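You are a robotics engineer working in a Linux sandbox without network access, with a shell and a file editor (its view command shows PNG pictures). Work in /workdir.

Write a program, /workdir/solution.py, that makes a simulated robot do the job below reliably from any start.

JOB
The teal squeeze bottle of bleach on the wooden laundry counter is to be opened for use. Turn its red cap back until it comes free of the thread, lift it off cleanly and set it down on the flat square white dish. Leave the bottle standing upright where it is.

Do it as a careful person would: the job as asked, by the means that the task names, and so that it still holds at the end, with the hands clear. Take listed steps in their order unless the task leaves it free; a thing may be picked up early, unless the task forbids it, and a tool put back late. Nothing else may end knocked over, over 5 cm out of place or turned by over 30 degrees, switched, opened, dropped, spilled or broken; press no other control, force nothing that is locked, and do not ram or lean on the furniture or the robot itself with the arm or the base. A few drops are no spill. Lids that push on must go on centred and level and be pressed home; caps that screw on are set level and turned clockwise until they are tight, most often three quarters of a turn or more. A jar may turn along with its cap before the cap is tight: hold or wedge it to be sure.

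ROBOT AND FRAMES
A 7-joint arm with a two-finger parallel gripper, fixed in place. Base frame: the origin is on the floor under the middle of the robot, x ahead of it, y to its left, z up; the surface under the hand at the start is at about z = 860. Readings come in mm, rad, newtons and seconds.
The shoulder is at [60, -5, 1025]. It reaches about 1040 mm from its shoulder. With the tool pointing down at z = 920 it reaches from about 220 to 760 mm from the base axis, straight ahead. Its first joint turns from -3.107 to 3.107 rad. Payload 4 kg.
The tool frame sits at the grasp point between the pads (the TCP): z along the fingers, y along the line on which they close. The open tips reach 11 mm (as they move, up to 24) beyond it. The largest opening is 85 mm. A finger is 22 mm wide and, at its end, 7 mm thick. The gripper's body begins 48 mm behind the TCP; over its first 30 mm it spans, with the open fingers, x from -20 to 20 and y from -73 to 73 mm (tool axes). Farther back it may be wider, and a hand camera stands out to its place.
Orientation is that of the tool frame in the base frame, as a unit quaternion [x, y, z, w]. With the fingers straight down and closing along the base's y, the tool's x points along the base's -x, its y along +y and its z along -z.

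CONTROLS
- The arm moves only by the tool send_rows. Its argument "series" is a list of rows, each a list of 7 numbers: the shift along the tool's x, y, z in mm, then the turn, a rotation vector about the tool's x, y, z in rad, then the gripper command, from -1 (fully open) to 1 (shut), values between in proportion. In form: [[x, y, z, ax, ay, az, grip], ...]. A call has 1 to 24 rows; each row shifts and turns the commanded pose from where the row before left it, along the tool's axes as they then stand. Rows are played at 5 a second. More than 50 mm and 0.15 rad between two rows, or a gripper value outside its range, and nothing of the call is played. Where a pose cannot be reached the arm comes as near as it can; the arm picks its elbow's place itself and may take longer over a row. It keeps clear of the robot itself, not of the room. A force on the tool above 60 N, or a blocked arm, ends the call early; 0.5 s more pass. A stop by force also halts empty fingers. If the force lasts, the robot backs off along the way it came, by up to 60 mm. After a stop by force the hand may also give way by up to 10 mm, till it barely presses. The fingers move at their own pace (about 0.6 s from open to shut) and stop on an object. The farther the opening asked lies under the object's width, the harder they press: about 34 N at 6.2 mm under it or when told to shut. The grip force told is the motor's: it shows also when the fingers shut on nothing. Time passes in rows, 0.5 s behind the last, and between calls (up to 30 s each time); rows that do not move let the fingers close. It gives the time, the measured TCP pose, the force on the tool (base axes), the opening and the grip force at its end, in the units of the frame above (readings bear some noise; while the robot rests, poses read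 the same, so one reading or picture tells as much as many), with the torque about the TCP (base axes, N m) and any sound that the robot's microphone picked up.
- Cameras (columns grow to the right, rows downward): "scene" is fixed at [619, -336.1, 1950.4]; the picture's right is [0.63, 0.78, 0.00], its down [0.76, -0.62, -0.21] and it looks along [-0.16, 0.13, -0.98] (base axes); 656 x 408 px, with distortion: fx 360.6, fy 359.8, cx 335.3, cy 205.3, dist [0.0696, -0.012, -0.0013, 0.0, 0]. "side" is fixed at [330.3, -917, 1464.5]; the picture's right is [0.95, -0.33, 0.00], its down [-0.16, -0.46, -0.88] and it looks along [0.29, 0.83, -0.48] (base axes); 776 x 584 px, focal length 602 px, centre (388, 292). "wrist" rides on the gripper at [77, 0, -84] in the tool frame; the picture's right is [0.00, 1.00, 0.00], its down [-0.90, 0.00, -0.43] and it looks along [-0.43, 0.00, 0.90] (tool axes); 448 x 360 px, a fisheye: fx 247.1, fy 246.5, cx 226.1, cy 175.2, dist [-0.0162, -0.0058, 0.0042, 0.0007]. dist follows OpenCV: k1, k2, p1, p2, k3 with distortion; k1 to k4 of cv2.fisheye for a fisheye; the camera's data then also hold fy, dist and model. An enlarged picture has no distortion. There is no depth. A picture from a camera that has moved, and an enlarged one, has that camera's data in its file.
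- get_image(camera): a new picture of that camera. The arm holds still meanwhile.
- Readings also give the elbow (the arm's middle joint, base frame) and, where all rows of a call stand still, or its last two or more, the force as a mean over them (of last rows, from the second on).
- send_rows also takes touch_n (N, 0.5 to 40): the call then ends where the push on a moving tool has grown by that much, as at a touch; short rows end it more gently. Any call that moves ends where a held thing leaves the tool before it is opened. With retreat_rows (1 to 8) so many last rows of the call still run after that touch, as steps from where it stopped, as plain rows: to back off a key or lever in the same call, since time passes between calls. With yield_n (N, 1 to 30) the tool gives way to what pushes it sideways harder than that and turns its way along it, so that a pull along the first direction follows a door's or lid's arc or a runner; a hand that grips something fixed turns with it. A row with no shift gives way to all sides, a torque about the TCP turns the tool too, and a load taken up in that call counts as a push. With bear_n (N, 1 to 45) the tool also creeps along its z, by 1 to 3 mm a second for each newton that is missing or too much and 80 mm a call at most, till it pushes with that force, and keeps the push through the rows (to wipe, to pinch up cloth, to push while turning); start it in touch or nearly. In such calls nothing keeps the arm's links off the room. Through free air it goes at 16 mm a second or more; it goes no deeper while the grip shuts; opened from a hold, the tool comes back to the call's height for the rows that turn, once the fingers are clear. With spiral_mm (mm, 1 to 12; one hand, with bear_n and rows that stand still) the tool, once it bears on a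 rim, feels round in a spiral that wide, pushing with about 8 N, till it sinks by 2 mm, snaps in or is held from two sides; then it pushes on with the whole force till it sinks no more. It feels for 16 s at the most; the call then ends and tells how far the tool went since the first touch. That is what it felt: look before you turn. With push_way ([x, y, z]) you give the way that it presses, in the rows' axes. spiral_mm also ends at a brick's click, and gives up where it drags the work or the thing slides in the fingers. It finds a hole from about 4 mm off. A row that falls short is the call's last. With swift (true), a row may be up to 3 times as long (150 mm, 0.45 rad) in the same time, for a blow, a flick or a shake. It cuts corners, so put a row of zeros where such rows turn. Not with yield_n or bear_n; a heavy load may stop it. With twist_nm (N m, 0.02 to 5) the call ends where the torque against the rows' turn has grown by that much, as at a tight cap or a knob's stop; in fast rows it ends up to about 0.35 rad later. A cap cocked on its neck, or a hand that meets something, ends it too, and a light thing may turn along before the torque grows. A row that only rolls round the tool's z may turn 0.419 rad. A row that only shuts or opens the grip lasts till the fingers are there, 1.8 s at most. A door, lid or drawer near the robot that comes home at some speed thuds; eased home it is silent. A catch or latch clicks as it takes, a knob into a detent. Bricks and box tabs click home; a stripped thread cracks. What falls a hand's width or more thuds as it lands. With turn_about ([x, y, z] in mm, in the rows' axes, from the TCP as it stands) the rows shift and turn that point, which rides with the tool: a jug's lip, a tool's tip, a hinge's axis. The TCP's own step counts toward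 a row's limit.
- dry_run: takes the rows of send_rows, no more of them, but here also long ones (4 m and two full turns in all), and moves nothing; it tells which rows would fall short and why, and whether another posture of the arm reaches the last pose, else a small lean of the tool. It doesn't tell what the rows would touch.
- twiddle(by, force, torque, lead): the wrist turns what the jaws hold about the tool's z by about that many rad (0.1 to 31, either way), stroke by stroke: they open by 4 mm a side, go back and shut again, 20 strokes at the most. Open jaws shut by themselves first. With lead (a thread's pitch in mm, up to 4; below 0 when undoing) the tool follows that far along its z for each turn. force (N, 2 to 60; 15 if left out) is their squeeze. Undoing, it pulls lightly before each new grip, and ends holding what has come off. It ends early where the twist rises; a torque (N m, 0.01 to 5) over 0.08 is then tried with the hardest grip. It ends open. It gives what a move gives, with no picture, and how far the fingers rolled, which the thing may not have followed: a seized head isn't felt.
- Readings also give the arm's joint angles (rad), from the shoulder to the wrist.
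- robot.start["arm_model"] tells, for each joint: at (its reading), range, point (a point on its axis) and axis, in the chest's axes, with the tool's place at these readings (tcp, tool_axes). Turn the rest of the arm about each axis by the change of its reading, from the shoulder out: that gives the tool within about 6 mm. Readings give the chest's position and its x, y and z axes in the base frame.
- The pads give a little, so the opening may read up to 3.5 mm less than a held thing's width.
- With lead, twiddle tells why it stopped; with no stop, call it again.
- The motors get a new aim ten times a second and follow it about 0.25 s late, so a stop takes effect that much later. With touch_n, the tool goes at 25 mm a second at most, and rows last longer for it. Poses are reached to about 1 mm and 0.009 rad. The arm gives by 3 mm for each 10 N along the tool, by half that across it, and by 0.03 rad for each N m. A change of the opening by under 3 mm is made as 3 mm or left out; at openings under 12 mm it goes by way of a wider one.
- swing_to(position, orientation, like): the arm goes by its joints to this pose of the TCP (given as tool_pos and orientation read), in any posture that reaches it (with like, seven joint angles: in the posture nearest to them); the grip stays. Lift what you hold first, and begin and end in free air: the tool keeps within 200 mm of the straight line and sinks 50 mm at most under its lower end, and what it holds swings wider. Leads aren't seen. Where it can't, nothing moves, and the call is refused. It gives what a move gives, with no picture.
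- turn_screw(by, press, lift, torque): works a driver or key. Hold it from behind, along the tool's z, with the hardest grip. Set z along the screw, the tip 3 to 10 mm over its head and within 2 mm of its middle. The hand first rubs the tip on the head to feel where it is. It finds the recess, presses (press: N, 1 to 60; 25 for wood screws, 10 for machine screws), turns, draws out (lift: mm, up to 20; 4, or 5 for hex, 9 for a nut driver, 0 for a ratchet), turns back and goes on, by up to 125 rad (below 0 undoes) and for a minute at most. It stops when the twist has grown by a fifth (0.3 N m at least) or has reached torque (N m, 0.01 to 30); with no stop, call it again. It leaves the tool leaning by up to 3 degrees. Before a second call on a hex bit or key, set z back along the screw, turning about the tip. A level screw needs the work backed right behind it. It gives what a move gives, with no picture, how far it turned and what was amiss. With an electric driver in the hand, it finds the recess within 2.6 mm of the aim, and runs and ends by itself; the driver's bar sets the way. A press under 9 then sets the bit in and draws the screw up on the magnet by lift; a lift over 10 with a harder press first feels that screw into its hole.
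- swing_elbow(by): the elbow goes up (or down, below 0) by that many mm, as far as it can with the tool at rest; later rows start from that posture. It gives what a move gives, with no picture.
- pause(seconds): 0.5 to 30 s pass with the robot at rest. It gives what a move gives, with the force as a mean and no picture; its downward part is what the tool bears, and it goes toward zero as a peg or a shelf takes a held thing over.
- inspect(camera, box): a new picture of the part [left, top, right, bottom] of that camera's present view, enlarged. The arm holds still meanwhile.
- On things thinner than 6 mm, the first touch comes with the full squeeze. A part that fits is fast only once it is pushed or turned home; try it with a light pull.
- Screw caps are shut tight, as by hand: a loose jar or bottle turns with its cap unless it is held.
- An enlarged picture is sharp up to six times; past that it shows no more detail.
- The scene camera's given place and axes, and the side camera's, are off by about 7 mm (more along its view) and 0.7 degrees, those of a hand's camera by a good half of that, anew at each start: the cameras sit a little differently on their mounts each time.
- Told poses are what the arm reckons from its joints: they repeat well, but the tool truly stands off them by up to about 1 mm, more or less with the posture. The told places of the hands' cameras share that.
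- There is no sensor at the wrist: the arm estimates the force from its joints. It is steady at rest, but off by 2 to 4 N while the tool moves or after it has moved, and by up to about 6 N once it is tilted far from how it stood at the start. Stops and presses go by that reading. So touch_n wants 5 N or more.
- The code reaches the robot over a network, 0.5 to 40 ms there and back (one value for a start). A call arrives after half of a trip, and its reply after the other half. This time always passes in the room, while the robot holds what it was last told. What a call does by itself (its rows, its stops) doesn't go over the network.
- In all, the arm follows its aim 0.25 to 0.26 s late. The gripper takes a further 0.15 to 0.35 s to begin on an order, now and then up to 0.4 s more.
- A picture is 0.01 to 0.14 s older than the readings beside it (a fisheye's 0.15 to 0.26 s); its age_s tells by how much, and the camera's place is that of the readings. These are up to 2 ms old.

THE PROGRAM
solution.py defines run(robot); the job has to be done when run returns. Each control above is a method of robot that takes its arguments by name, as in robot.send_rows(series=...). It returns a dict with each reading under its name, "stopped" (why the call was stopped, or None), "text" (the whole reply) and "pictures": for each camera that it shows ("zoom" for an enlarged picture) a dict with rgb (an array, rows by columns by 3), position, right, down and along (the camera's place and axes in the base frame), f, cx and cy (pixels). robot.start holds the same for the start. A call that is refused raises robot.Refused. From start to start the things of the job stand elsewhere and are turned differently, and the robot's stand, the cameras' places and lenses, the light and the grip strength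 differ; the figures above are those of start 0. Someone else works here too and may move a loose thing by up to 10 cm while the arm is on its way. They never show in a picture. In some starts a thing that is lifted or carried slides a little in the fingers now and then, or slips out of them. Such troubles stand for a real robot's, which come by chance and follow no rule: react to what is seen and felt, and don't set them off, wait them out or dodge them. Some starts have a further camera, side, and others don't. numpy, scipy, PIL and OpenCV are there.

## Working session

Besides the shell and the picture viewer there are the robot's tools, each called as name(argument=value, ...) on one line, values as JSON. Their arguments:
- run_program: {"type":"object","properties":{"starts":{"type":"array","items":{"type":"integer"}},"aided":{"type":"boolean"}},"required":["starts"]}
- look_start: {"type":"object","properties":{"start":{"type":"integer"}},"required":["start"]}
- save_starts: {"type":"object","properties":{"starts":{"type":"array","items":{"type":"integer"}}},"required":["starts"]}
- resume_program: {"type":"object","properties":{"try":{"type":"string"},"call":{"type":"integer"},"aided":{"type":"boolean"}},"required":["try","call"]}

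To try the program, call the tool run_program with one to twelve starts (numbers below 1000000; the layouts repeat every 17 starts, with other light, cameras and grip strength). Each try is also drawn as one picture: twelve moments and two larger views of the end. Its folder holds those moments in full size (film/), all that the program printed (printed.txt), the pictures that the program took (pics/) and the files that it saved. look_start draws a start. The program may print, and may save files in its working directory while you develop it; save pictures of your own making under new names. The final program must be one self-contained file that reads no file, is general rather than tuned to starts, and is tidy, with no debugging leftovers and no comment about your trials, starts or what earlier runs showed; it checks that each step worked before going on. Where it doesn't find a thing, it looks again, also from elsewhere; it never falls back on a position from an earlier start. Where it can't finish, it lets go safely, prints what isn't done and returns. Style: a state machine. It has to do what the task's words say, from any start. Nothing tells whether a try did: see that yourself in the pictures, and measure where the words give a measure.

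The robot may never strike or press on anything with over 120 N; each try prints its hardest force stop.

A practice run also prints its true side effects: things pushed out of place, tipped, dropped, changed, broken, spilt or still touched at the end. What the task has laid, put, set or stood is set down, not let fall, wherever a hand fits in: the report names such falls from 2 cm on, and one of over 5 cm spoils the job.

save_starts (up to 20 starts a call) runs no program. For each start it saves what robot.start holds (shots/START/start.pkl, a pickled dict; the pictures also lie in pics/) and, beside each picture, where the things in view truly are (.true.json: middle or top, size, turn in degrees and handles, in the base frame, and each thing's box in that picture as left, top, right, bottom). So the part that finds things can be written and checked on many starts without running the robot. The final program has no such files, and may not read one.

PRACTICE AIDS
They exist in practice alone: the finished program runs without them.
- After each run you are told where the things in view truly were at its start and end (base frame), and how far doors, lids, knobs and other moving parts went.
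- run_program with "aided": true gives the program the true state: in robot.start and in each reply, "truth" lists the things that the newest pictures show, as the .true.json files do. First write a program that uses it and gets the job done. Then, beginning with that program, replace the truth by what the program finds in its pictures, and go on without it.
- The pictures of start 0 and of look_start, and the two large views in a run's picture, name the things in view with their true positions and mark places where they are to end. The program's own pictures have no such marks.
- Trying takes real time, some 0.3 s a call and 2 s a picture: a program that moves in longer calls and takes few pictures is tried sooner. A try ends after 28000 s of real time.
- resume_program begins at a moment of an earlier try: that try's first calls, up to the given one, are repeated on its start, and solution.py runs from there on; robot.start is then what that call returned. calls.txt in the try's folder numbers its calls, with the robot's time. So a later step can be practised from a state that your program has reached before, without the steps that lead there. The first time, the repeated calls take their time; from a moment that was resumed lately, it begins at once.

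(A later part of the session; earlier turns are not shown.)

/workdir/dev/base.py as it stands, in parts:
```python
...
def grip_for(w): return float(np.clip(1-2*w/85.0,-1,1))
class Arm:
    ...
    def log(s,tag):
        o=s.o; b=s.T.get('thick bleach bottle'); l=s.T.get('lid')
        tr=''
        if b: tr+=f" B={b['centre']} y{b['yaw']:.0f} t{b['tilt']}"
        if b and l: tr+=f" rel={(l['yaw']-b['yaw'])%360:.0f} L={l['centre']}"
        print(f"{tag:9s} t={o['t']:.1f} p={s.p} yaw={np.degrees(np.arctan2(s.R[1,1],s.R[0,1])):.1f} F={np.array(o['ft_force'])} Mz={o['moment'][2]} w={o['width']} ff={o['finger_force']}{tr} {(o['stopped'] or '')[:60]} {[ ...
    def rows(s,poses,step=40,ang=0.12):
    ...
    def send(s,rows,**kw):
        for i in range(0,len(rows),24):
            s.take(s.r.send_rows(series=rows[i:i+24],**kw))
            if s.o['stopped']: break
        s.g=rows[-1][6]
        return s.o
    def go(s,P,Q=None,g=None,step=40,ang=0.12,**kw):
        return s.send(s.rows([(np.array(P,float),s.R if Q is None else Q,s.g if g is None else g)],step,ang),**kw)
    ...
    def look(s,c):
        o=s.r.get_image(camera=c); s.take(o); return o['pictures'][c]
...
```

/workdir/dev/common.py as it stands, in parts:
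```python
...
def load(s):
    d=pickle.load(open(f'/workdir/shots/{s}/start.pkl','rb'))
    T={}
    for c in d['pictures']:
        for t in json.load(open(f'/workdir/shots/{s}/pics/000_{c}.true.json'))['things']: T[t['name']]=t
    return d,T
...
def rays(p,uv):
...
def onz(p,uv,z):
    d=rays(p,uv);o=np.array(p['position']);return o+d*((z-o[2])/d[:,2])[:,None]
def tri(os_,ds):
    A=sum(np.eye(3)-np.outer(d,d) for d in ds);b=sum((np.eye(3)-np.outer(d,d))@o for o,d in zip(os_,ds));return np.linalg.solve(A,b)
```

```bash
cd /workdir; for d in $(ls -d runs/* | tail -3); do echo $d; cat $d/printed.txt | cut -c1-220; done
```

```text
runs/006_start10
above     t=3.1 p=[ 318.   381.6 1161. ] yaw=60.1 F=[-0.5  0.9 -0.4] Mz=0.06 w=18.5 ff=0.0 B=[318.0, 382.0, 991.0] y-56 t0 rel=0 L=[318.0, 382.0, 1112.0]  
touch     t=5.3 p=[ 317.9  381.3 1151.4] yaw=60.1 F=[-1.5  1.9  0.6] Mz=-0.09 w=18.5 ff=0.1 B=[318.0, 382.0, 991.0] y-56 t0 rel=0 L=[318.0, 382.0, 1112.0] stopped in row 8: the force on the tool changed by as much a [('s
bear      t=8.2 p=[ 316.7  379.7 1150.2] yaw=59.9 F=[-3.2 -3.4 37.9] Mz=-0.11 w=18.5 ff=3.9 B=[318.0, 382.0, 992.0] y-56 t0 rel=0 L=[318.0, 382.0, 1112.0]  
 push2.0  t=9.8 p=[ 316.8  379.9 1149.8] yaw=59.9 F=[-2.5 -4.5 41.5] Mz=-0.18 w=22.4 ff=10.4 B=[319.0, 383.0, 992.0] y-56 t0 rel=0 L=[319.0, 383.0, 1113.0]  
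 push1.1  t=11.8 p=[ 316.3  379.2 1149.3] yaw=59.9 F=[-2.9 -4.3 40.5] Mz=-0.02 w=24.9 ff=12.4 B=[318.0, 383.0, 992.0] y-56 t0 rel=0 L=[319.0, 383.0, 1112.0]  
 push1.3  t=12.9 p=[ 316.5  379.  1150.4] yaw=59.9 F=[-3.6 -3.7 43.8] Mz=-0.04 w=17.1 ff=4.9 B=[318.0, 383.0, 992.0] y-56 t0 rel=0 L=[319.0, 383.0, 1112.0]  
 push0.4  t=14.0 p=[ 316.4  378.9 1150.4] yaw=59.9 F=[-3.6 -3.8 45.4] Mz=-0.05 w=17.6 ff=5.0 B=[318.0, 383.0, 992.0] y-56 t0 rel=0 L=[319.0, 383.0, 1112.0]  
turn45    t=16.3 p=[ 319.4  378.7 1150. ] yaw=68.7 F=[ 0.9 -4.8 44.8] Mz=-0.23 w=17.1 ff=2.4 B=[322.0, 384.0, 992.0] y-48 t0 rel=1 L=[322.0, 384.0, 1112.0]  
 push1.6  t=18.1 p=[ 319.3  378.4 1149.9] yaw=68.7 F=[ 0.6 -6.2 48.3] Mz=-0.16 w=17.1 ff=5.4 B=[322.0, 384.0, 992.0] y-47 t0 rel=0 L=[322.0, 384.0, 1112.0]  
 push0.5  t=19.2 p=[ 319.4  378.4 1149.9] yaw=68.7 F=[ 0.8 -5.9 47.9] Mz=-0.11 w=17.1 ff=5.9 B=[322.0, 384.0, 992.0] y-47 t0 rel=0 L=[322.0, 384.0, 1112.0]  
 push0.6  t=20.3 p=[ 319.3  378.4 1149.9] yaw=68.8 F=[ 0.8 -5.8 48.5] Mz=-0.1 w=17.1 ff=6.0 B=[322.0, 384.0, 992.0] y-47 t0 rel=0 L=[322.0, 384.0, 1112.0]  
 push0.4  t=21.4 p=[ 319.3  378.3 1149.8] yaw=68.8 F=[ 0.9 -6.1 50.1] Mz=-0.09 w=17.1 ff=6.3 B=[322.0, 384.0, 992.0] y-47 t0 rel=0 L=[322.0, 384.0, 1112.0]  
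turn50    t=22.8 p=[ 321.3  381.4 1149.9] yaw=77.3 F=[ 5.4 -0.9 50.5] Mz=-0.36 w=17.6 ff=6.1 B=[324.0, 388.0, 992.0] y-39 t0 rel=0 L=[323.0, 388.0, 1112.0]  
 push1.1  t=25.1 p=[ 321.1  381.8 1148.9] yaw=77.7 F=[ 5.5  0.2 49. ] Mz=-0.1 w=25.2 ff=11.7 B=[323.0, 388.0, 992.0] y-39 t0 rel=0 L=[323.0, 388.0, 1112.0]  
 push1.5  t=26.9 p=[ 321.4  381.4 1149.3] yaw=77.9 F=[ 6.2  0.8 47. ] Mz=-0.11 w=22.4 ff=0.0 B=[323.0, 388.0, 992.0] y-39 t0 rel=0 L=[323.0, 388.0, 1112.0]  
 push2.0  t=28.6 p=[ 320.5  382.1 1146. ] yaw=78.1 F=[ 4.8  2.1 49.1] Mz=-0.21 w=36.7 ff=19.1 B=[323.0, 388.0, 992.0] y-39 t0 rel=0 L=[322.0, 388.0, 1113.0]  
 push1.5  t=30.5 p=[ 318.7  381.4 1116. ] yaw=77.9 F=[0.6 1.1 4.8] Mz=0.08 w=84.8 ff=1.3 B=[321.0, 387.0, 992.0] y-39 t1 rel=0 L=[320.0, 385.0, 1113.0]  
 push2.0  t=31.7 p=[ 318.   381.8 1114. ] yaw=77.9 F=[0.6 0.9 4.8] Mz=0.14 w=87.1 ff=0.8 B=[321.0, 387.0, 992.0] y-39 t1 rel=0 L=[319.0, 386.0, 1113.0]  
 push2.0  t=32.8 p=[ 318.3  382.  1113.8] yaw=77.9 F=[1.  0.8 8.3] Mz=0.08 w=87.6 ff=1.3 B=[321.0, 387.0, 992.0] y-39 t1 rel=0 L=[319.0, 386.0, 1113.0]  
turn54    t=34.1 p=[ 318.   382.6 1113.8] yaw=87.0 F=[ 0.   3.2 10.1] Mz=-0.1 w=87.6 ff=0.6 B=[319.0, 389.0, 992.0] y-30 t1 rel=0 L=[318.0, 387.0, 1113.0]  
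 push2.0  t=35.3 p=[ 318.4  382.5 1113.7] yaw=87.1 F=[-0.5  2.8 11. ] Mz=-0.11 w=87.6 ff=1.5 B=[319.0, 389.0, 992.0] y-30 t1 rel=0 L=[319.0, 387.0, 1113.0]  
 push2.0  t=36.4 p=[ 318.1  383.  1112.8] yaw=87.3 F=[-0.6  3.3 12.9] Mz=-0.09 w=87.6 ff=0.8 B=[319.0, 388.0, 992.0] y-30 t1 rel=0 L=[318.0, 387.0, 1113.0]  
 push2.0  t=37.5 p=[ 317.8  382.6 1111.3] yaw=87.3 F=[-0.3  3.6 13.4] Mz=-0.04 w=87.6 ff=0.0 B=[319.0, 388.0, 992.0] y-30 t1 rel=0 L=[318.0, 386.0, 1113.0]  
 push2.0  t=38.7 p=[ 318.1  383.2 1110. ] yaw=87.3 F=[-0.5  3.2 15.2] Mz=0.05 w=87.6 ff=0.0 B=[319.0, 388.0, 992.0] y-30 t1 rel=0 L=[318.0, 385.0, 1113.0]  
 push2.0  t=39.8 p=[ 317.8  383.7 1109.3] yaw=87.3 F=[-0.3  3.4 17.5] Mz=-0.07 w=87.6 ff=0.0 B=[319.0, 388.0, 992.0] y-30 t1 rel=0 L=[318.0, 385.0, 1113.0]  
 push2.0  t=40.9 p=[ 317.9  383.6 1109.2] yaw=87.3 F=[-0.5  4.1 20.5] Mz=-0.08 w=87.6 ff=0.0 B=[319.0, 388.0, 992.0] y-30 t1 rel=0 L=[318.0, 385.0, 1113.0]  
turn57    t=42.2 p=[ 316.9  384.2 1108.6] yaw=96.3 F=[-1.7  4.8 20.3] Mz=-0.1 w=87.6 ff=0.2 B=[316.0, 387.0, 992.0] y-21 t1 rel=0 L=[317.0, 386.0, 1113.0]  
 push2.0  t=43.4 p=[ 316.3  384.4 1108.4] yaw=96.4 F=[-1.7  5.1 22.4] Mz=-0.1 w=87.6 ff=0.1 B=[316.0, 387.0, 992.0] y-21 t1 rel=0 L=[316.0, 386.0, 1113.0]  
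 push2.0  t=44.6 p=[ 316.5  385.  1108. ] yaw=96.5 F=[-2.3  5.4 25.5] Mz=-0.21 w=87.6 ff=0.0 B=[316.0, 388.0, 992.0] y-21 t0 rel=0 L=[316.0, 387.0, 1113.0]  
 push2.0  t=45.8 p=[ 316.4  385.  1107.2] yaw=96.7 F=[-1.7  5.8 26.5] Mz=-0.17 w=87.6 ff=0.0 B=[316.0, 388.0, 992.0] y-21 t0 rel=0 L=[316.0, 387.0, 1113.0]  
 push2.0  t=46.9 p=[ 316.4  385.6 1106.4] yaw=96.7 F=[-1.3  6.1 28. ] Mz=-0.02 w=87.6 ff=0.1 B=[316.0, 388.0, 992.0] y-21 t0 rel=0 L=[316.0, 388.0, 1113.0]  
 push2.0  t=48.0 p=[ 316.3  386.4 1105.5] yaw=96.6 F=[-1.2  6.5 30.1] Mz=-0.02 w=87.9 ff=0.1 B=[316.0, 389.0, 992.0] y-21 t0 rel=1 L=[316.0, 388.0, 1112.0]  
 push2.0  t=49.1 p=[ 316.3  386.6 1104.9] yaw=96.7 F=[-2.6  5.6 32.2] Mz=-0.02 w=87.9 ff=0.0 B=[316.0, 389.0, 991.0] y-21 t0 rel=1 L=[316.0, 389.0, 1112.0]  
turn57    t=50.5 p=[ 318.1  383.  1100.4] yaw=105.3 F=[-0.9  0.  23.9] Mz=-0.19 w=87.6 ff=0.0 B=[317.0, 387.0, 992.0] y-14 t0 rel=0 L=[317.0, 387.0, 1112.0]  
up        t=52.5 p=[ 318.1  382.2 1133.4] yaw=105.4 F=[-0.4 -0.5  7.9] Mz=-0.19 w=28.8 ff=14.4 B=[317.0, 390.0, 992.0] y-13 t1 rel=0 L=[317.0, 392.0, 1113.0] stopped in row 5: the held thing left the tool; the commande [
       thick bleach bottle [317.0, 390.0, 992.0] -13.0 1 [860.0, 1124.0]
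       lid [317.0, 392.0, 1113.0] -13.0 1 [1099.0, 1127.0]
runs/006_start5
above     t=5.0 p=[ 524.8 -136.9 1159.9] yaw=-12.1 F=[-1.8 -0.5  2.1] Mz=0.12 w=17.9 ff=0.0 B=[524.0, -137.0, 991.0] y99 t0 rel=0 L=[524.0, -137.0, 1112.0]  
touch     t=7.2 p=[ 523.6 -136.6 1150.6] yaw=-12.2 F=[0.  0.  1.6] Mz=0.11 w=17.9 ff=0.0 B=[524.0, -137.0, 991.0] y99 t0 rel=0 L=[524.0, -137.0, 1112.0] stopped in row 8: the force on the tool changed by as much a [('sto
bear      t=9.7 p=[ 522.  -136.5 1148.9] yaw=-12.2 F=[-4.3  1.4 37.5] Mz=-0.04 w=24.7 ff=6.5 B=[524.0, -137.0, 992.0] y99 t0 rel=0 L=[524.0, -137.0, 1112.0]  
 push2.0  t=10.8 p=[ 521.7 -136.2 1149.8] yaw=-12.2 F=[-5.4  1.  41.6] Mz=-0.06 w=18.2 ff=3.5 B=[524.0, -137.0, 992.0] y99 t0 rel=0 L=[524.0, -137.0, 1112.0]  
 push1.0  t=12.7 p=[ 521.6 -136.5 1150.3] yaw=-12.1 F=[-5.1  3.5 43.1] Mz=-0.33 w=12.5 ff=9.5 B=[525.0, -137.0, 992.0] y99 t1 rel=0 L=[526.0, -138.0, 1113.0]  
 push0.6  t=14.3 p=[ 521.5 -136.4 1149.8] yaw=-12.2 F=[-5.5  3.  40.5] Mz=-0.26 w=16.3 ff=0.1 B=[525.0, -137.0, 992.0] y99 t1 rel=0 L=[526.0, -138.0, 1113.0]  
 push1.3  t=15.4 p=[ 522.2 -136.6 1149.8] yaw=-12.2 F=[-5.5  3.  43.5] Mz=-0.29 w=17.1 ff=5.6 B=[525.0, -138.0, 992.0] y99 t1 rel=0 L=[527.0, -138.0, 1113.0]  
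 push0.4  t=16.5 p=[ 522.  -136.6 1149.7] yaw=-12.0 F=[-5.4  3.7 44.3] Mz=-0.3 w=17.1 ff=6.5 B=[525.0, -138.0, 992.0] y99 t1 rel=0 L=[527.0, -138.0, 1113.0]  
turn45    t=17.8 p=[ 521.9 -139.  1149.8] yaw=-3.6 F=[-5.7 -1.9 42.8] Mz=-0.27 w=17.1 ff=5.5 B=[526.0, -140.0, 992.0] y108 t1 rel=0 L=[527.0, -140.0, 1113.0]  
 push2.0  t=18.9 p=[ 521.8 -139.1 1149.7] yaw=-3.6 F=[-5.6 -2.3 46.3] Mz=-0.26 w=17.5 ff=6.3 B=[526.0, -140.0, 992.0] y108 t0 rel=0 L=[527.0, -140.0, 1113.0]  
 push1.1  t=21.6 p=[ 521.6 -139.4 1149. ] yaw=-3.2 F=[-5.6 -1.7 46.2] Mz=-0.05 w=20.9 ff=8.1 B=[526.0, -141.0, 992.0] y108 t0 rel=0 L=[526.0, -140.0, 1113.0]  
 push1.1  t=23.2 p=[ 521.2 -139.5 1148.5] yaw=-3.3 F=[-4.3 -4.4 48.5] Mz=0.0 w=23.2 ff=10.6 B=[525.0, -141.0, 992.0] y108 t0 rel=0 L=[526.0, -140.0, 1113.0]  
 push0.4  t=24.8 p=[ 521.7 -139.5 1146.7] yaw=-3.3 F=[-4.5 -1.7 49. ] Mz=-0.09 w=31.5 ff=18.7 B=[525.0, -141.0, 992.0] y108 t0 rel=0 L=[526.0, -140.0, 1113.0]  
 push0.3  t=26.4 p=[ 521.9 -139.2 1149.6] yaw=-3.3 F=[-5.5 -0.7 51.3] Mz=-0.2 w=16.7 ff=6.3 B=[526.0, -141.0, 992.0] y108 t1 rel=0 L=[527.0, -140.0, 1113.0]  
turn50    t=28.4 p=[ 523.6 -141.2 1149.2] yaw=5.7 F=[-2.9 -5.  48.1] Mz=-0.22 w=19.4 ff=8.9 B=[529.0, -142.0, 992.0] y117 t0 rel=0 L=[529.0, -142.0, 1112.0]  
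 push1.8  t=30.0 p=[ 523.6 -141.5 1149. ] yaw=5.9 F=[-2.6 -4.1 51.7] Mz=-0.29 w=20.1 ff=8.7 B=[529.0, -142.0, 992.0] y117 t0 rel=0 L=[529.0, -142.0, 1112.0]  
 push0.7  t=31.6 p=[ 524.3 -141.2 1145.3] yaw=5.9 F=[ 1.  -4.5 48.3] Mz=0.0 w=36.1 ff=19.4 B=[529.0, -142.0, 992.0] y117 t0 rel=0 L=[529.0, -141.0, 1112.0]  
 push1.7  t=33.2 p=[ 523.1 -141.6 1149.5] yaw=5.9 F=[-2.7 -3.3 56. ] Mz=-0.38 w=16.0 ff=6.2 B=[529.0, -142.0, 992.0] y117 t0 rel=0 L=[529.0, -142.0, 1112.0]  
turn54    t=34.5 p=[ 526.  -138.1 1133.1] yaw=14.8 F=[ 2.1 -0.9 29.2] Mz=0.02 w=61.6 ff=13.7 B=[530.0, -138.0, 992.0] y125 t1 rel=0 L=[529.0, -138.0, 1113.0]  
 push2.0  t=35.6 p=[ 525.1 -137.2 1114.7] yaw=15.0 F=[ 0.6 -0.1  8.6] Mz=0.0 w=84.0 ff=1.0 B=[529.0, -138.0, 992.0] y125 t1 rel=0 L=[528.0, -137.0, 1113.0]  
 push2.0  t=36.8 p=[ 524.7 -137.7 1112.5] yaw=15.0 F=[ 0.5 -0.5  8.3] Mz=0.05 w=87.0 ff=1.3 B=[530.0, -138.0, 992.0] y125 t1 rel=0 L=[528.0, -137.0, 1113.0]  
 push2.0  t=37.9 p=[ 525.2 -137.9 1112.1] yaw=15.0 F=[ 1.  -1.1 10.5] Mz=0.01 w=87.8 ff=1.0 B=[530.0, -138.0, 992.0] y125 t1 rel=0 L=[529.0, -137.0, 1113.0]  
 push2.0  t=39.0 p=[ 524.8 -137.6 1112.1] yaw=15.0 F=[ 1.7 -1.3 12.4] Mz=-0.03 w=87.8 ff=1.2 B=[530.0, -138.0, 992.0] y125 t1 rel=0 L=[529.0, -137.0, 1113.0]  
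 push2.0  t=40.1 p=[ 525.2 -137.4 1111.1] yaw=15.0 F=[ 0.9 -1.  14.6] Mz=-0.02 w=87.8 ff=0.1 B=[530.0, -138.0, 992.0] y125 t1 rel=0 L=[528.0, -137.0, 1113.0]  
 push2.0  t=41.2 p=[ 525.6 -137.5 1109.9] yaw=15.0 F=[ 1.8 -1.4 16.1] Mz=-0.06 w=87.8 ff=0.0 B=[530.0, -138.0, 992.0] y125 t1 rel=0 L=[528.0, -137.0, 1113.0]  
turn57    t=42.5 p=[ 525.6 -136.5 1109.6] yaw=24.4 F=[ 2.2  0.3 16.1] Mz=-0.17 w=87.0 ff=0.0 B=[529.0, -135.0, 992.0] y134 t1 rel=0 L=[528.0, -136.0, 1113.0]  
 push2.0  t=43.6 p=[ 526.  -136.4 1108.7] yaw=24.5 F=[ 1.3  0.8 18.6] Mz=-0.06 w=87.8 ff=0.1 B=[529.0, -135.0, 992.0] y134 t1 rel=0 L=[528.0, -136.0, 1113.0]  
 push2.0  t=44.8 p=[ 526.1 -136.  1108.6] yaw=24.5 F=[ 0.9  0.3 21.5] Mz=-0.1 w=87.8 ff=0.0 B=[529.0, -135.0, 992.0] y134 t1 rel=0 L=[528.0, -135.0, 1113.0]  
 push2.0  t=45.9 p=[ 527.1 -135.8 1108.3] yaw=24.5 F=[ 1.7  0.7 23.9] Mz=-0.1 w=87.8 ff=0.0 B=[530.0, -135.0, 992.0] y134 t1 rel=0 L=[529.0, -135.0, 1113.0]  
 push2.0  t=47.0 p=[ 527.6 -135.8 1107.5] yaw=24.7 F=[ 1.7  1.1 26.5] Mz=-0.06 w=87.8 ff=0.1 B=[530.0, -134.0, 992.0] y134 t0 rel=0 L=[529.0, -135.0, 1113.0]  
 push2.0  t=48.1 p=[ 527.2 -135.6 1107.1] yaw=24.6 F=[ 2.3  0.4 28.2] Mz=-0.03 w=87.8 ff=0.1 B=[530.0, -134.0, 992.0] y134 t0 rel=0 L=[529.0, -135.0, 1113.0]  
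 push2.0  t=49.2 p=[ 527.8 -135.4 1106.4] yaw=24.6 F=[ 2.6  1.5 29.4] Mz=-0.06 w=87.8 ff=0.1 B=[530.0, -134.0, 992.0] y134 t0 rel=0 L=[530.0, -134.0, 1113.0]  
turn57    t=50.6 p=[ 525.5 -135.7 1105.6] yaw=33.3 F=[ 1.6  2.  27.2] Mz=-0.26 w=87.8 ff=0.1 B=[527.0, -135.0, 991.0] y142 t0 rel=1 L=[527.0, -135.0, 1112.0]  
up        t=52.6 p=[ 525.3 -136.3 1148.7] yaw=34.0 F=[-0.3  0.3  6.6] Mz=-0.2 w=16.7 ff=0.0 B=[527.0, -135.0, 991.0] y143 t0 rel=0 L=[527.0, -135.0, 1112.0] stopped in row 6: the held thing left the tool; the commande [(
       thick bleach bottle [527.0, -135.0, 991.0] 143.0 0 [860.0, 1123.0]
       lid [527.0, -135.0, 1112.0] 143.0 0 [1098.0, 1126.0]
runs/006_start6
above     t=4.2 p=[ 521.7  176.9 1159.9] yaw=24.9 F=[0.  1.1 2.8] Mz=0.07 w=17.6 ff=0.1 B=[521.0, 177.0, 991.0] y91 t0 rel=0 L=[521.0, 177.0, 1112.0]  
touch     t=6.3 p=[ 521.7  176.8 1150.7] yaw=24.7 F=[ 0.5 -0.9  2.7] Mz=0.14 w=17.6 ff=0.3 B=[521.0, 177.0, 991.0] y91 t0 rel=0 L=[521.0, 177.0, 1112.0] stopped in row 8: the force on the tool changed by as much a [('sto
bear      t=8.5 p=[ 520.2  176.8 1150.2] yaw=24.8 F=[ 3.3 -4.5 39.7] Mz=0.12 w=16.8 ff=7.0 B=[521.0, 177.0, 992.0] y91 t0 rel=0 L=[521.0, 177.0, 1113.0]  
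 push1.6  t=9.6 p=[ 519.9  176.8 1150.2] yaw=24.7 F=[ 3.3 -4.9 43.1] Mz=0.09 w=16.8 ff=6.5 B=[521.0, 177.0, 992.0] y91 t0 rel=0 L=[521.0, 178.0, 1113.0]  
 push0.6  t=10.7 p=[ 519.7  177.  1150.2] yaw=24.8 F=[ 3.3 -4.5 44.6] Mz=-0.08 w=16.8 ff=6.6 B=[521.0, 177.0, 992.0] y91 t0 rel=0 L=[520.0, 178.0, 1113.0]  
turn45    t=12.1 p=[ 519.5  179.6 1149.9] yaw=33.8 F=[ 3.5  1.5 43.2] Mz=-0.16 w=17.2 ff=8.2 B=[521.0, 181.0, 992.0] y100 t0 rel=0 L=[521.0, 181.0, 1112.0]  
 push2.0  t=13.2 p=[ 519.7  179.5 1149.8] yaw=33.8 F=[ 2.6  0.3 47.2] Mz=-0.14 w=17.2 ff=8.4 B=[521.0, 181.0, 991.0] y100 t0 rel=0 L=[521.0, 181.0, 1112.0]  
 push0.8  t=14.3 p=[ 519.6  179.5 1149.8] yaw=33.8 F=[ 2.1  0.1 47.6] Mz=-0.13 w=17.2 ff=8.4 B=[521.0, 181.0, 991.0] y100 t0 rel=0 L=[521.0, 181.0, 1112.0]  
 push0.7  t=15.4 p=[ 519.6  179.4 1149.8] yaw=33.7 F=[ 2.5 -0.1 49. ] Mz=-0.14 w=17.6 ff=9.1 B=[521.0, 181.0, 991.0] y100 t0 rel=0 L=[521.0, 181.0, 1112.0]  
 push0.3  t=16.5 p=[ 519.5  179.4 1149.8] yaw=33.7 F=[ 2.2  0.  49.3] Mz=-0.15 w=17.6 ff=9.7 B=[521.0, 181.0, 991.0] y100 t0 rel=0 L=[521.0, 181.0, 1112.0]  
turn50    t=17.8 p=[ 518.9  179.7 1149.9] yaw=42.0 F=[ 1.9  0.2 48.5] Mz=-0.26 w=17.2 ff=8.3 B=[521.0, 182.0, 991.0] y101 t0 rel=4 L=[521.0, 182.0, 1112.0]  
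 push1.6  t=18.9 p=[ 518.7  179.7 1149.9] yaw=42.1 F=[ 2.6 -0.5 52.7] Mz=-0.25 w=17.6 ff=9.5 B=[521.0, 182.0, 991.0] y101 t0 rel=4 L=[521.0, 182.0, 1112.0]  
 push0.4  t=20.0 p=[ 518.7  179.7 1149.9] yaw=42.1 F=[ 2.5 -0.5 52.7] Mz=-0.24 w=17.6 ff=9.3 B=[521.0, 182.0, 991.0] y101 t0 rel=4 L=[521.0, 182.0, 1112.0]  
 push0.4  t=21.1 p=[ 518.6  179.8 1149.8] yaw=42.2 F=[ 3.1 -1.  54.7] Mz=-0.2 w=17.6 ff=9.3 B=[521.0, 182.0, 991.0] y101 t0 rel=5 L=[521.0, 182.0, 1112.0]  
turn54    t=22.4 p=[ 519.   179.5 1149.9] yaw=51.5 F=[ 3.2 -1.4 56.5] Mz=-0.25 w=17.6 ff=9.1 B=[521.0, 182.0, 991.0] y101 t0 rel=14 L=[521.0, 182.0, 1113.0]  
turn57    t=23.7 p=[ 519.3  179.5 1150.1] yaw=60.8 F=[ 3.4  0.8 56.4] Mz=-0.14 w=17.2 ff=8.2 B=[521.0, 182.0, 992.0] y101 t0 rel=23 L=[521.0, 182.0, 1113.0]  
turn57    t=25.1 p=[ 519.6  179.4 1149.9] yaw=70.3 F=[ 4.9 -1.2 55. ] Mz=0.06 w=17.2 ff=7.7 B=[521.0, 182.0, 992.0] y101 t0 rel=32 L=[521.0, 182.0, 1113.0]  
up        t=26.7 p=[ 523.2  175.9 1165.8] yaw=70.7 F=[-0.5  0.8  1.4] Mz=0.0 w=18.0 ff=0.0 B=[521.0, 182.0, 991.0] y101 t0 rel=33 L=[521.0, 182.0, 1113.0] stopped in row 6: the held thing left the tool; the commande [('s
       thick bleach bottle [521.0, 182.0, 991.0] 101.0 0 [860.0, 1123.0]
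       lid [521.0, 182.0, 1113.0] 134.0 0 [1099.0, 1127.0]
```

```bash
cd /workdir/dev; python3 - <<'EOF'
from common import *
d,T=load(0)
S=d['pictures']['scene'];D=d['pictures']['side']
Image.fromarray(S['rgb']).crop((330,200,656,408)).resize((1304,832),Image.BICUBIC).save('../pics/t1.png')
d4,_=load(6)
import glob
Image.fromarray(D['rgb']).crop((100,0,260,150)).resize((960,900),Image.BICUBIC).save('../pics/t2.png')
a=Image.open('../pics/t1.png');b=Image.open('../pics/t2.png')
M=Image.new('RGB',(2264,900));M.paste(a,(0,0));M.paste(b,(1304,0));M.save('../pics/t.png')
print('front edge',onz(S,[[22,330],[300,158],[500,35]],860))
print('front edge side',onz(D,[[160,580],[200,175]],860))
print('wall side',onz(D,[[700,575],[432,230],[480,295]],860))
EOF
```

```text
front edge [[  171.08875759 -1085.65365596   860.        ]
 [  251.30063826  -182.02491048   860.        ]
 [  335.99816125   599.2121904    860.        ]]
front edge side [[ 231.54622622 -426.44520104  860.        ]
 [ 372.17033899 1045.10682581  860.        ]]
wall side [[ 804.0917052  -617.90630472  860.        ]
 [ 900.80654825  388.95221225  860.        ]
 [ 862.54327068   42.73813994  860.        ]]
```

View /workdir/pics/t.png

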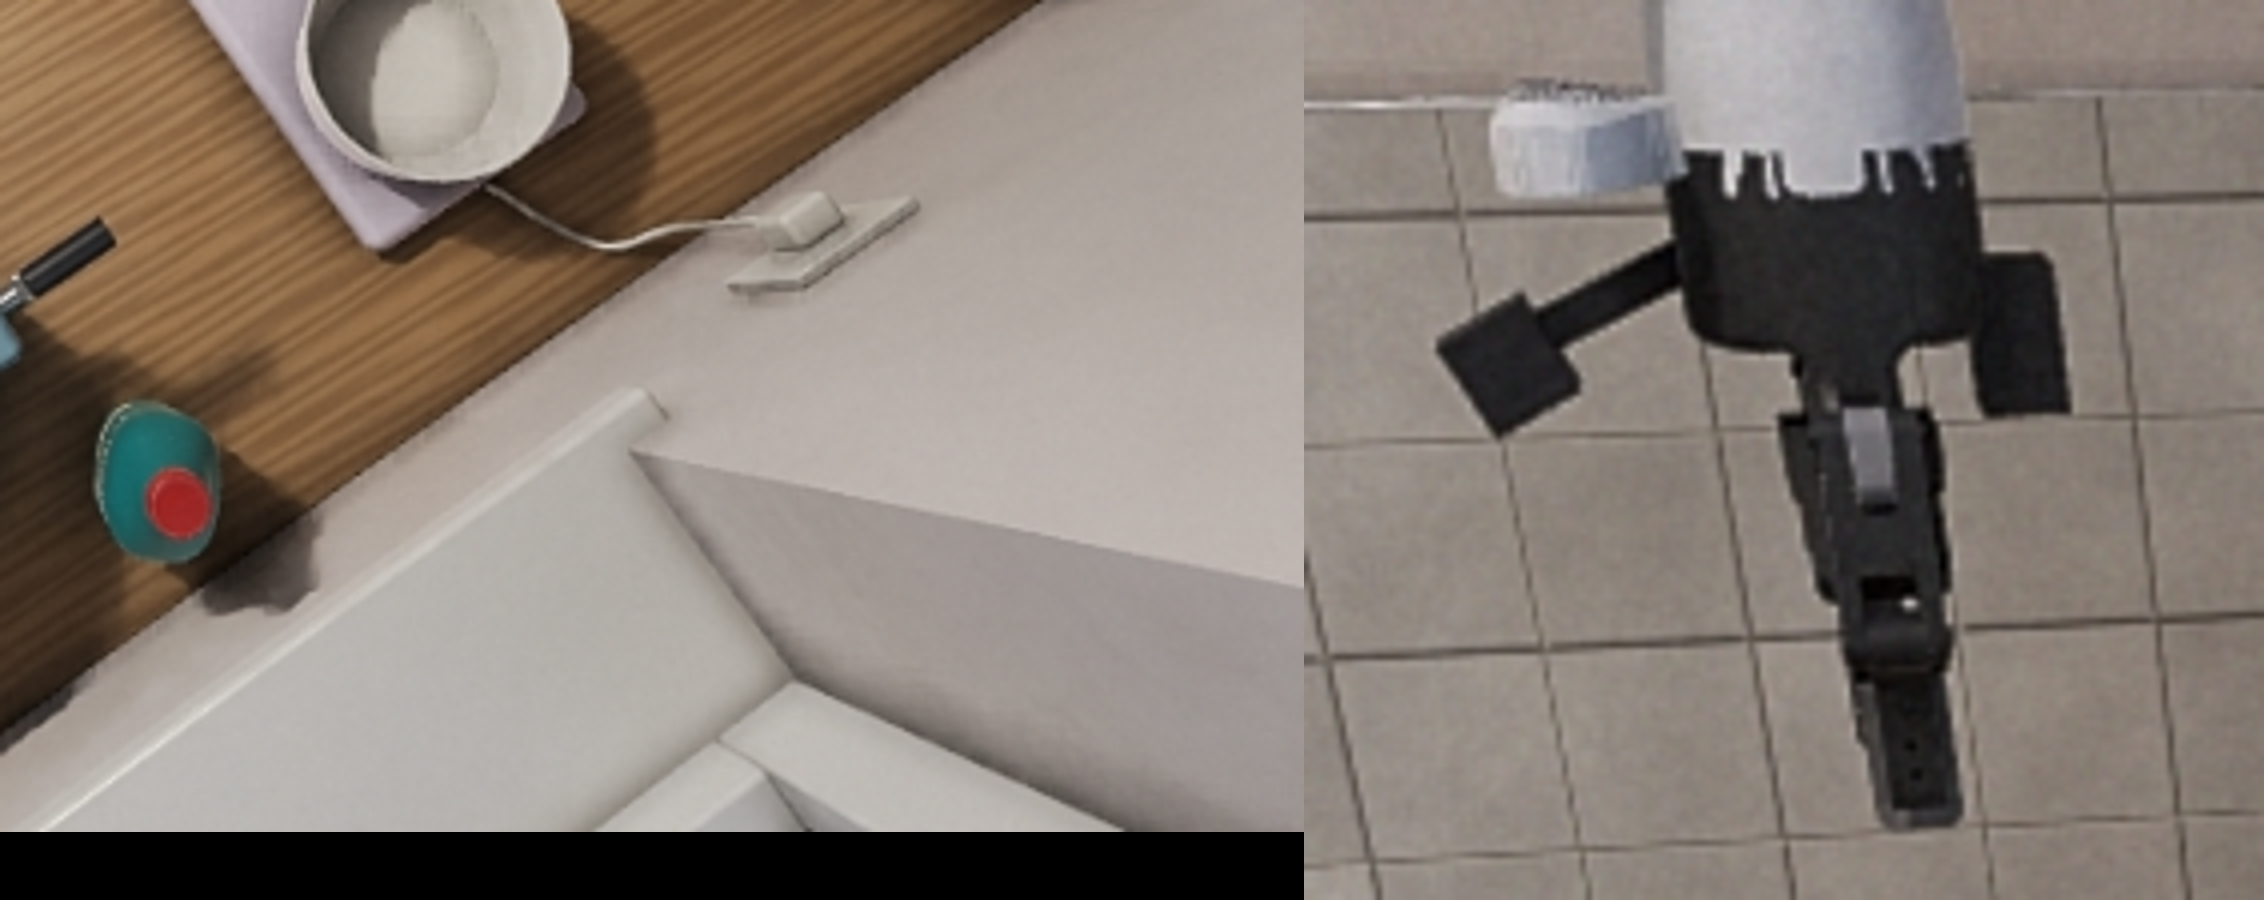

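```bash
cd /workdir/dev; python3 - <<'EOF'
from common import *
np.set_printoptions(precision=0,suppress=True,linewidth=200)
d,T=load(0)
S=d['pictures']['scene'];D=d['pictures']['side']
# hand outline in tool frame (plane y=110.3)
def hp(u,v):
    r=rays(D,[100+(u-1304)/6-.42,v/6-.42])[0];o=D['position'];X=o+r*(110.3-o[1])/r[1]
    return np.array([-(X[0]-359.7),-(X[2]-1234)])
for n,u,v in [('tipL',1880,825),('tipR',1963,825),('blockBR',2070,412),('blockBL',1985,412),('blockTR',2052,255),('cam1',1437,347),('cam2',1500,437),('cam3',1580,390),('vis',1490,110),('visb',1495,195),('bodyL',1690,335),('bodyR',1975,335),('knL',1780,415),('knR',1940,415)]: print(n,hp(u,v))
P=tri([S['position'],D['position']],[rays(S,[330+640/4,200+388/4])[0],rays(D,[529,168])[0]]);print('sill corner',P)
n=np.array([np.cos(-0.095),np.sin(-0.095)]);w=np.array([862.5,42.7])@n
print('wall',w,'sill',P[:2]@n,'front',np.array([251,-182])@n)
t=np.array([-n[1],n[0]])
dial=np.array([528,65.]);print('dial',dial@n,dial@t, 'sill end t',P[:2]@t)
# counter frame per start from the crank or the dial+thermometer
for s in range(17):
    d,T=load(s);b=np.array(T['thick bleach bottle']['centre'][:2]);di=np.array(T['tablet dish']['centre'][:2])
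    if 'spin dryer crank' in T:
        ax=-np.array(T['spin dryer crank']['axis'][:2]);ax/=np.linalg.norm(ax);nn=np.array([ax[1],-ax[0]]);piv=np.array(T['spin dryer crank']['pivot'][:2]);org=('crank',piv)
    elif 'bath thermometer' in T:
        a=np.radians(T['bath thermometer']['yaw']+90)-0.095;nn=np.array([np.cos(a),np.sin(a)]);org=('dial',np.array(T['hand spa dial']['centre'][:2]))
    else: print(s,'?');continue
    tt=np.array([-nn[1],nn[0]]);sh=np.array([60,0])
    f=lambda p:np.array([(p-org[1])@nn,(p-org[1])@tt])
    rel=np.degrees(np.arctan2((b-sh)@tt,(b-sh)@nn))
    print(s,org[0],'wall normal',round(np.degrees(np.arctan2(nn[1],nn[0]))),'bottle',f(b),'dish',f(di),'shoulder',f(sh),'rel az %.0f'%rel,'dist %.0f %.0f'%(np.linalg.norm(b-sh),np.linalg.norm(di-sh)), ('dial',f(np.array(T['hand spa dial']['centre'][:2]))) if 'hand spa dial' in T else '')
EOF
```

```text
tipL [ 5. 23.]
tipR [-16.  24.]
blockBR [-58. -80.]
blockBL [-37. -81.]
blockTR [ -59. -119.]
cam1 [  92. -103.]
cam2 [ 82. -81.]
cam3 [ 61. -91.]
vis [  70. -156.]
visb [  72. -137.]
bodyL [  33. -103.]
bodyR [ -37. -100.]
knL [ 14. -83.]
knR [-25. -81.]
sill corner [ 845. -109. 1174.]
wall 854.5604939007035 sill 851.1921056688557 front 267.13221877305597
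dial 519.4534754135233 114.7914930681372 sill end t -28.34979309035837
0 dial wall normal -5 bottle [ 253. -374.] dish [-166. -425.] shoulder [-460. -109.] rel az -20 dist 760 431 ('dial', array([0., 0.]))
1 crank wall normal 46 bottle [ 96. 140.] dish [-185.   82.] shoulder [-594.  263.] rel az -10 dist 701 448 ('dial', array([-106.,  390.]))
2 crank wall normal -42 bottle [164. -15.] dish [-222.  -60.] shoulder [-598.  333.] rel az -24 dist 838 543 ('dial', array([-106.,  390.]))
3 ?
4 ?
5 dial wall normal 4 bottle [ -65. -274.] dish [-189. -427.] shoulder [-520. -109.] rel az -20 dist 484 459 ('dial', array([0., 0.]))
6 crank wall normal 49 bottle [-188.   20.] dish [-285.  207.] shoulder [-625.  249.] rel az -28 dist 494 343 
7 dial wall normal 42 bottle [ 149. -210.] dish [-156.  -38.] shoulder [-486. -147.] rel az -6 dist 638 347 ('dial', array([0., 0.]))
8 dial wall normal 42 bottle [ 250. -220.] dish [-138. -300.] shoulder [-487. -143.] rel az -6 dist 740 382 ('dial', array([0., 0.]))
9 crank wall normal 45 bottle [129. 115.] dish [-286.  -72.] shoulder [-612.  211.] rel az -7 dist 748 432 
10 crank wall normal 88 bottle [-236.   -3.] dish [-285.  235.] shoulder [-626.  243.] rel az -32 dist 461 341 
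11 ?
12 crank wall normal 43 bottle [132. -56.] dish [-231.  -40.] shoulder [-572.  201.] rel az -20 dist 749 418 
13 crank wall normal -42 bottle [124.  50.] dish [-187.  106.] shoulder [-553.   37.] rel az 1 dist 677 373 
14 ?
15 crank wall normal 38 bottle [-91. 177.] dish [-176.   34.] shoulder [-599.  217.] rel az -4 dist 509 461 
16 crank wall normal 44 bottle [-229.  161.] dish [-228. -108.] shoulder [-613.  225.] rel az -10 dist 390 510 
```

```bash
cd /workdir; cat >> dev/base.py <<'EOF'
def hand(psi,th):
    c,s,C,S=np.cos(psi),np.sin(psi),np.cos(th),np.sin(th)
    return np.array([[C*c,s,S*c],[C*s,-c,S*s],[S,0,-C]])
def approach(a,P,psi,th,g):
    p0=a.p.copy(); out=[]
    n=14
    for i in range(1,n+1):
        u=i/n
        out.append((p0+(np.array(P)-p0)*u+np.array([0,0,30*np.sin(np.pi*u)]),hand(np.pi+(psi-np.pi)*u,th*u),g))
    a.send(a.rows(out,45,0.14))
def shift(a,d,g,n=1,still=2,**kw):
    v=a.R.T@np.array(d,float)/n
    return a.send([[*map(float,v),0,0,0,g]]*n+[[0,0,0,0,0,0,g]]*still,**kw)
def spin(a,ang,g,about,n=4,dz=0,**kw):
    k=a.R.T@np.array([0,0,1.])
    return a.send([[*map(float,k*dz/n),*map(float,k*ang/n),g]]*n,turn_about=list(map(float,about)),**kw)
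EOF
cat > dev/e5.py <<'EOF'
TH=np.radians(55); W=20
def run(robot):
    a=Arm(robot)
    b=np.array(a.T['thick bleach bottle']['centre'])
    az=np.arctan2(b[1],b[0]-60)
    psi=az-0.4; Q=hand(psi,TH); g=grip_for(W)
    C=np.array([-11,0,24.])
    top=np.array([b[0],b[1],1126.])
    approach(a,top-Q@C+[0,0,70],psi,TH,g); a.look('wrist'); print(a.o['joint angles'])
    a.go(top-Q@C+[0,0,8],Q,step=15); a.go(top-Q@C+[0,0,5],Q,step=1); a.log('above')
    F0=np.array(a.o['ft_force'])
    shift(a,[0,0,-12],g,n=12,still=0,touch_n=6); a.log('touch')
    for N in (20,35,45,50,55,55,55):
        for k in range(4):
            F=np.array(a.o['ft_force'])-F0
            e=N-F[2]
            if abs(e)<1.5 and np.hypot(*F[:2])<1.5: break
            shift(a,[F[0]*0.15,F[1]*0.15,-np.clip(e*0.2,-3,3)],g); 
            if N<40: a.log('  push')
        a.log(f' at{N}')
        if N>30: spin(a,0.14,g,C); a.log(f'turn{N}')
    shift(a,[0,0,40],g,n=8); a.log('up')
EOF
cat dev/base.py dev/e5.py > solution.py
cat > dev/pr.sh <<'EOF'
#!/bin/bash
cd /workdir; n=$(ls runs | cut -d_ -f1 | sort | tail -1); for d in runs/${n}_*; do echo $d; cut -c1-${1:-170} $d/printed.txt | sed 's/  */ /g; s/\.0,/,/g; s/\.0]/]/g'; done
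EOF
chmod +x dev/pr.sh
python3 - <<'EOF'
s=open('/workdir/solution.py').read()
EOF
```

```text
(no output)
```

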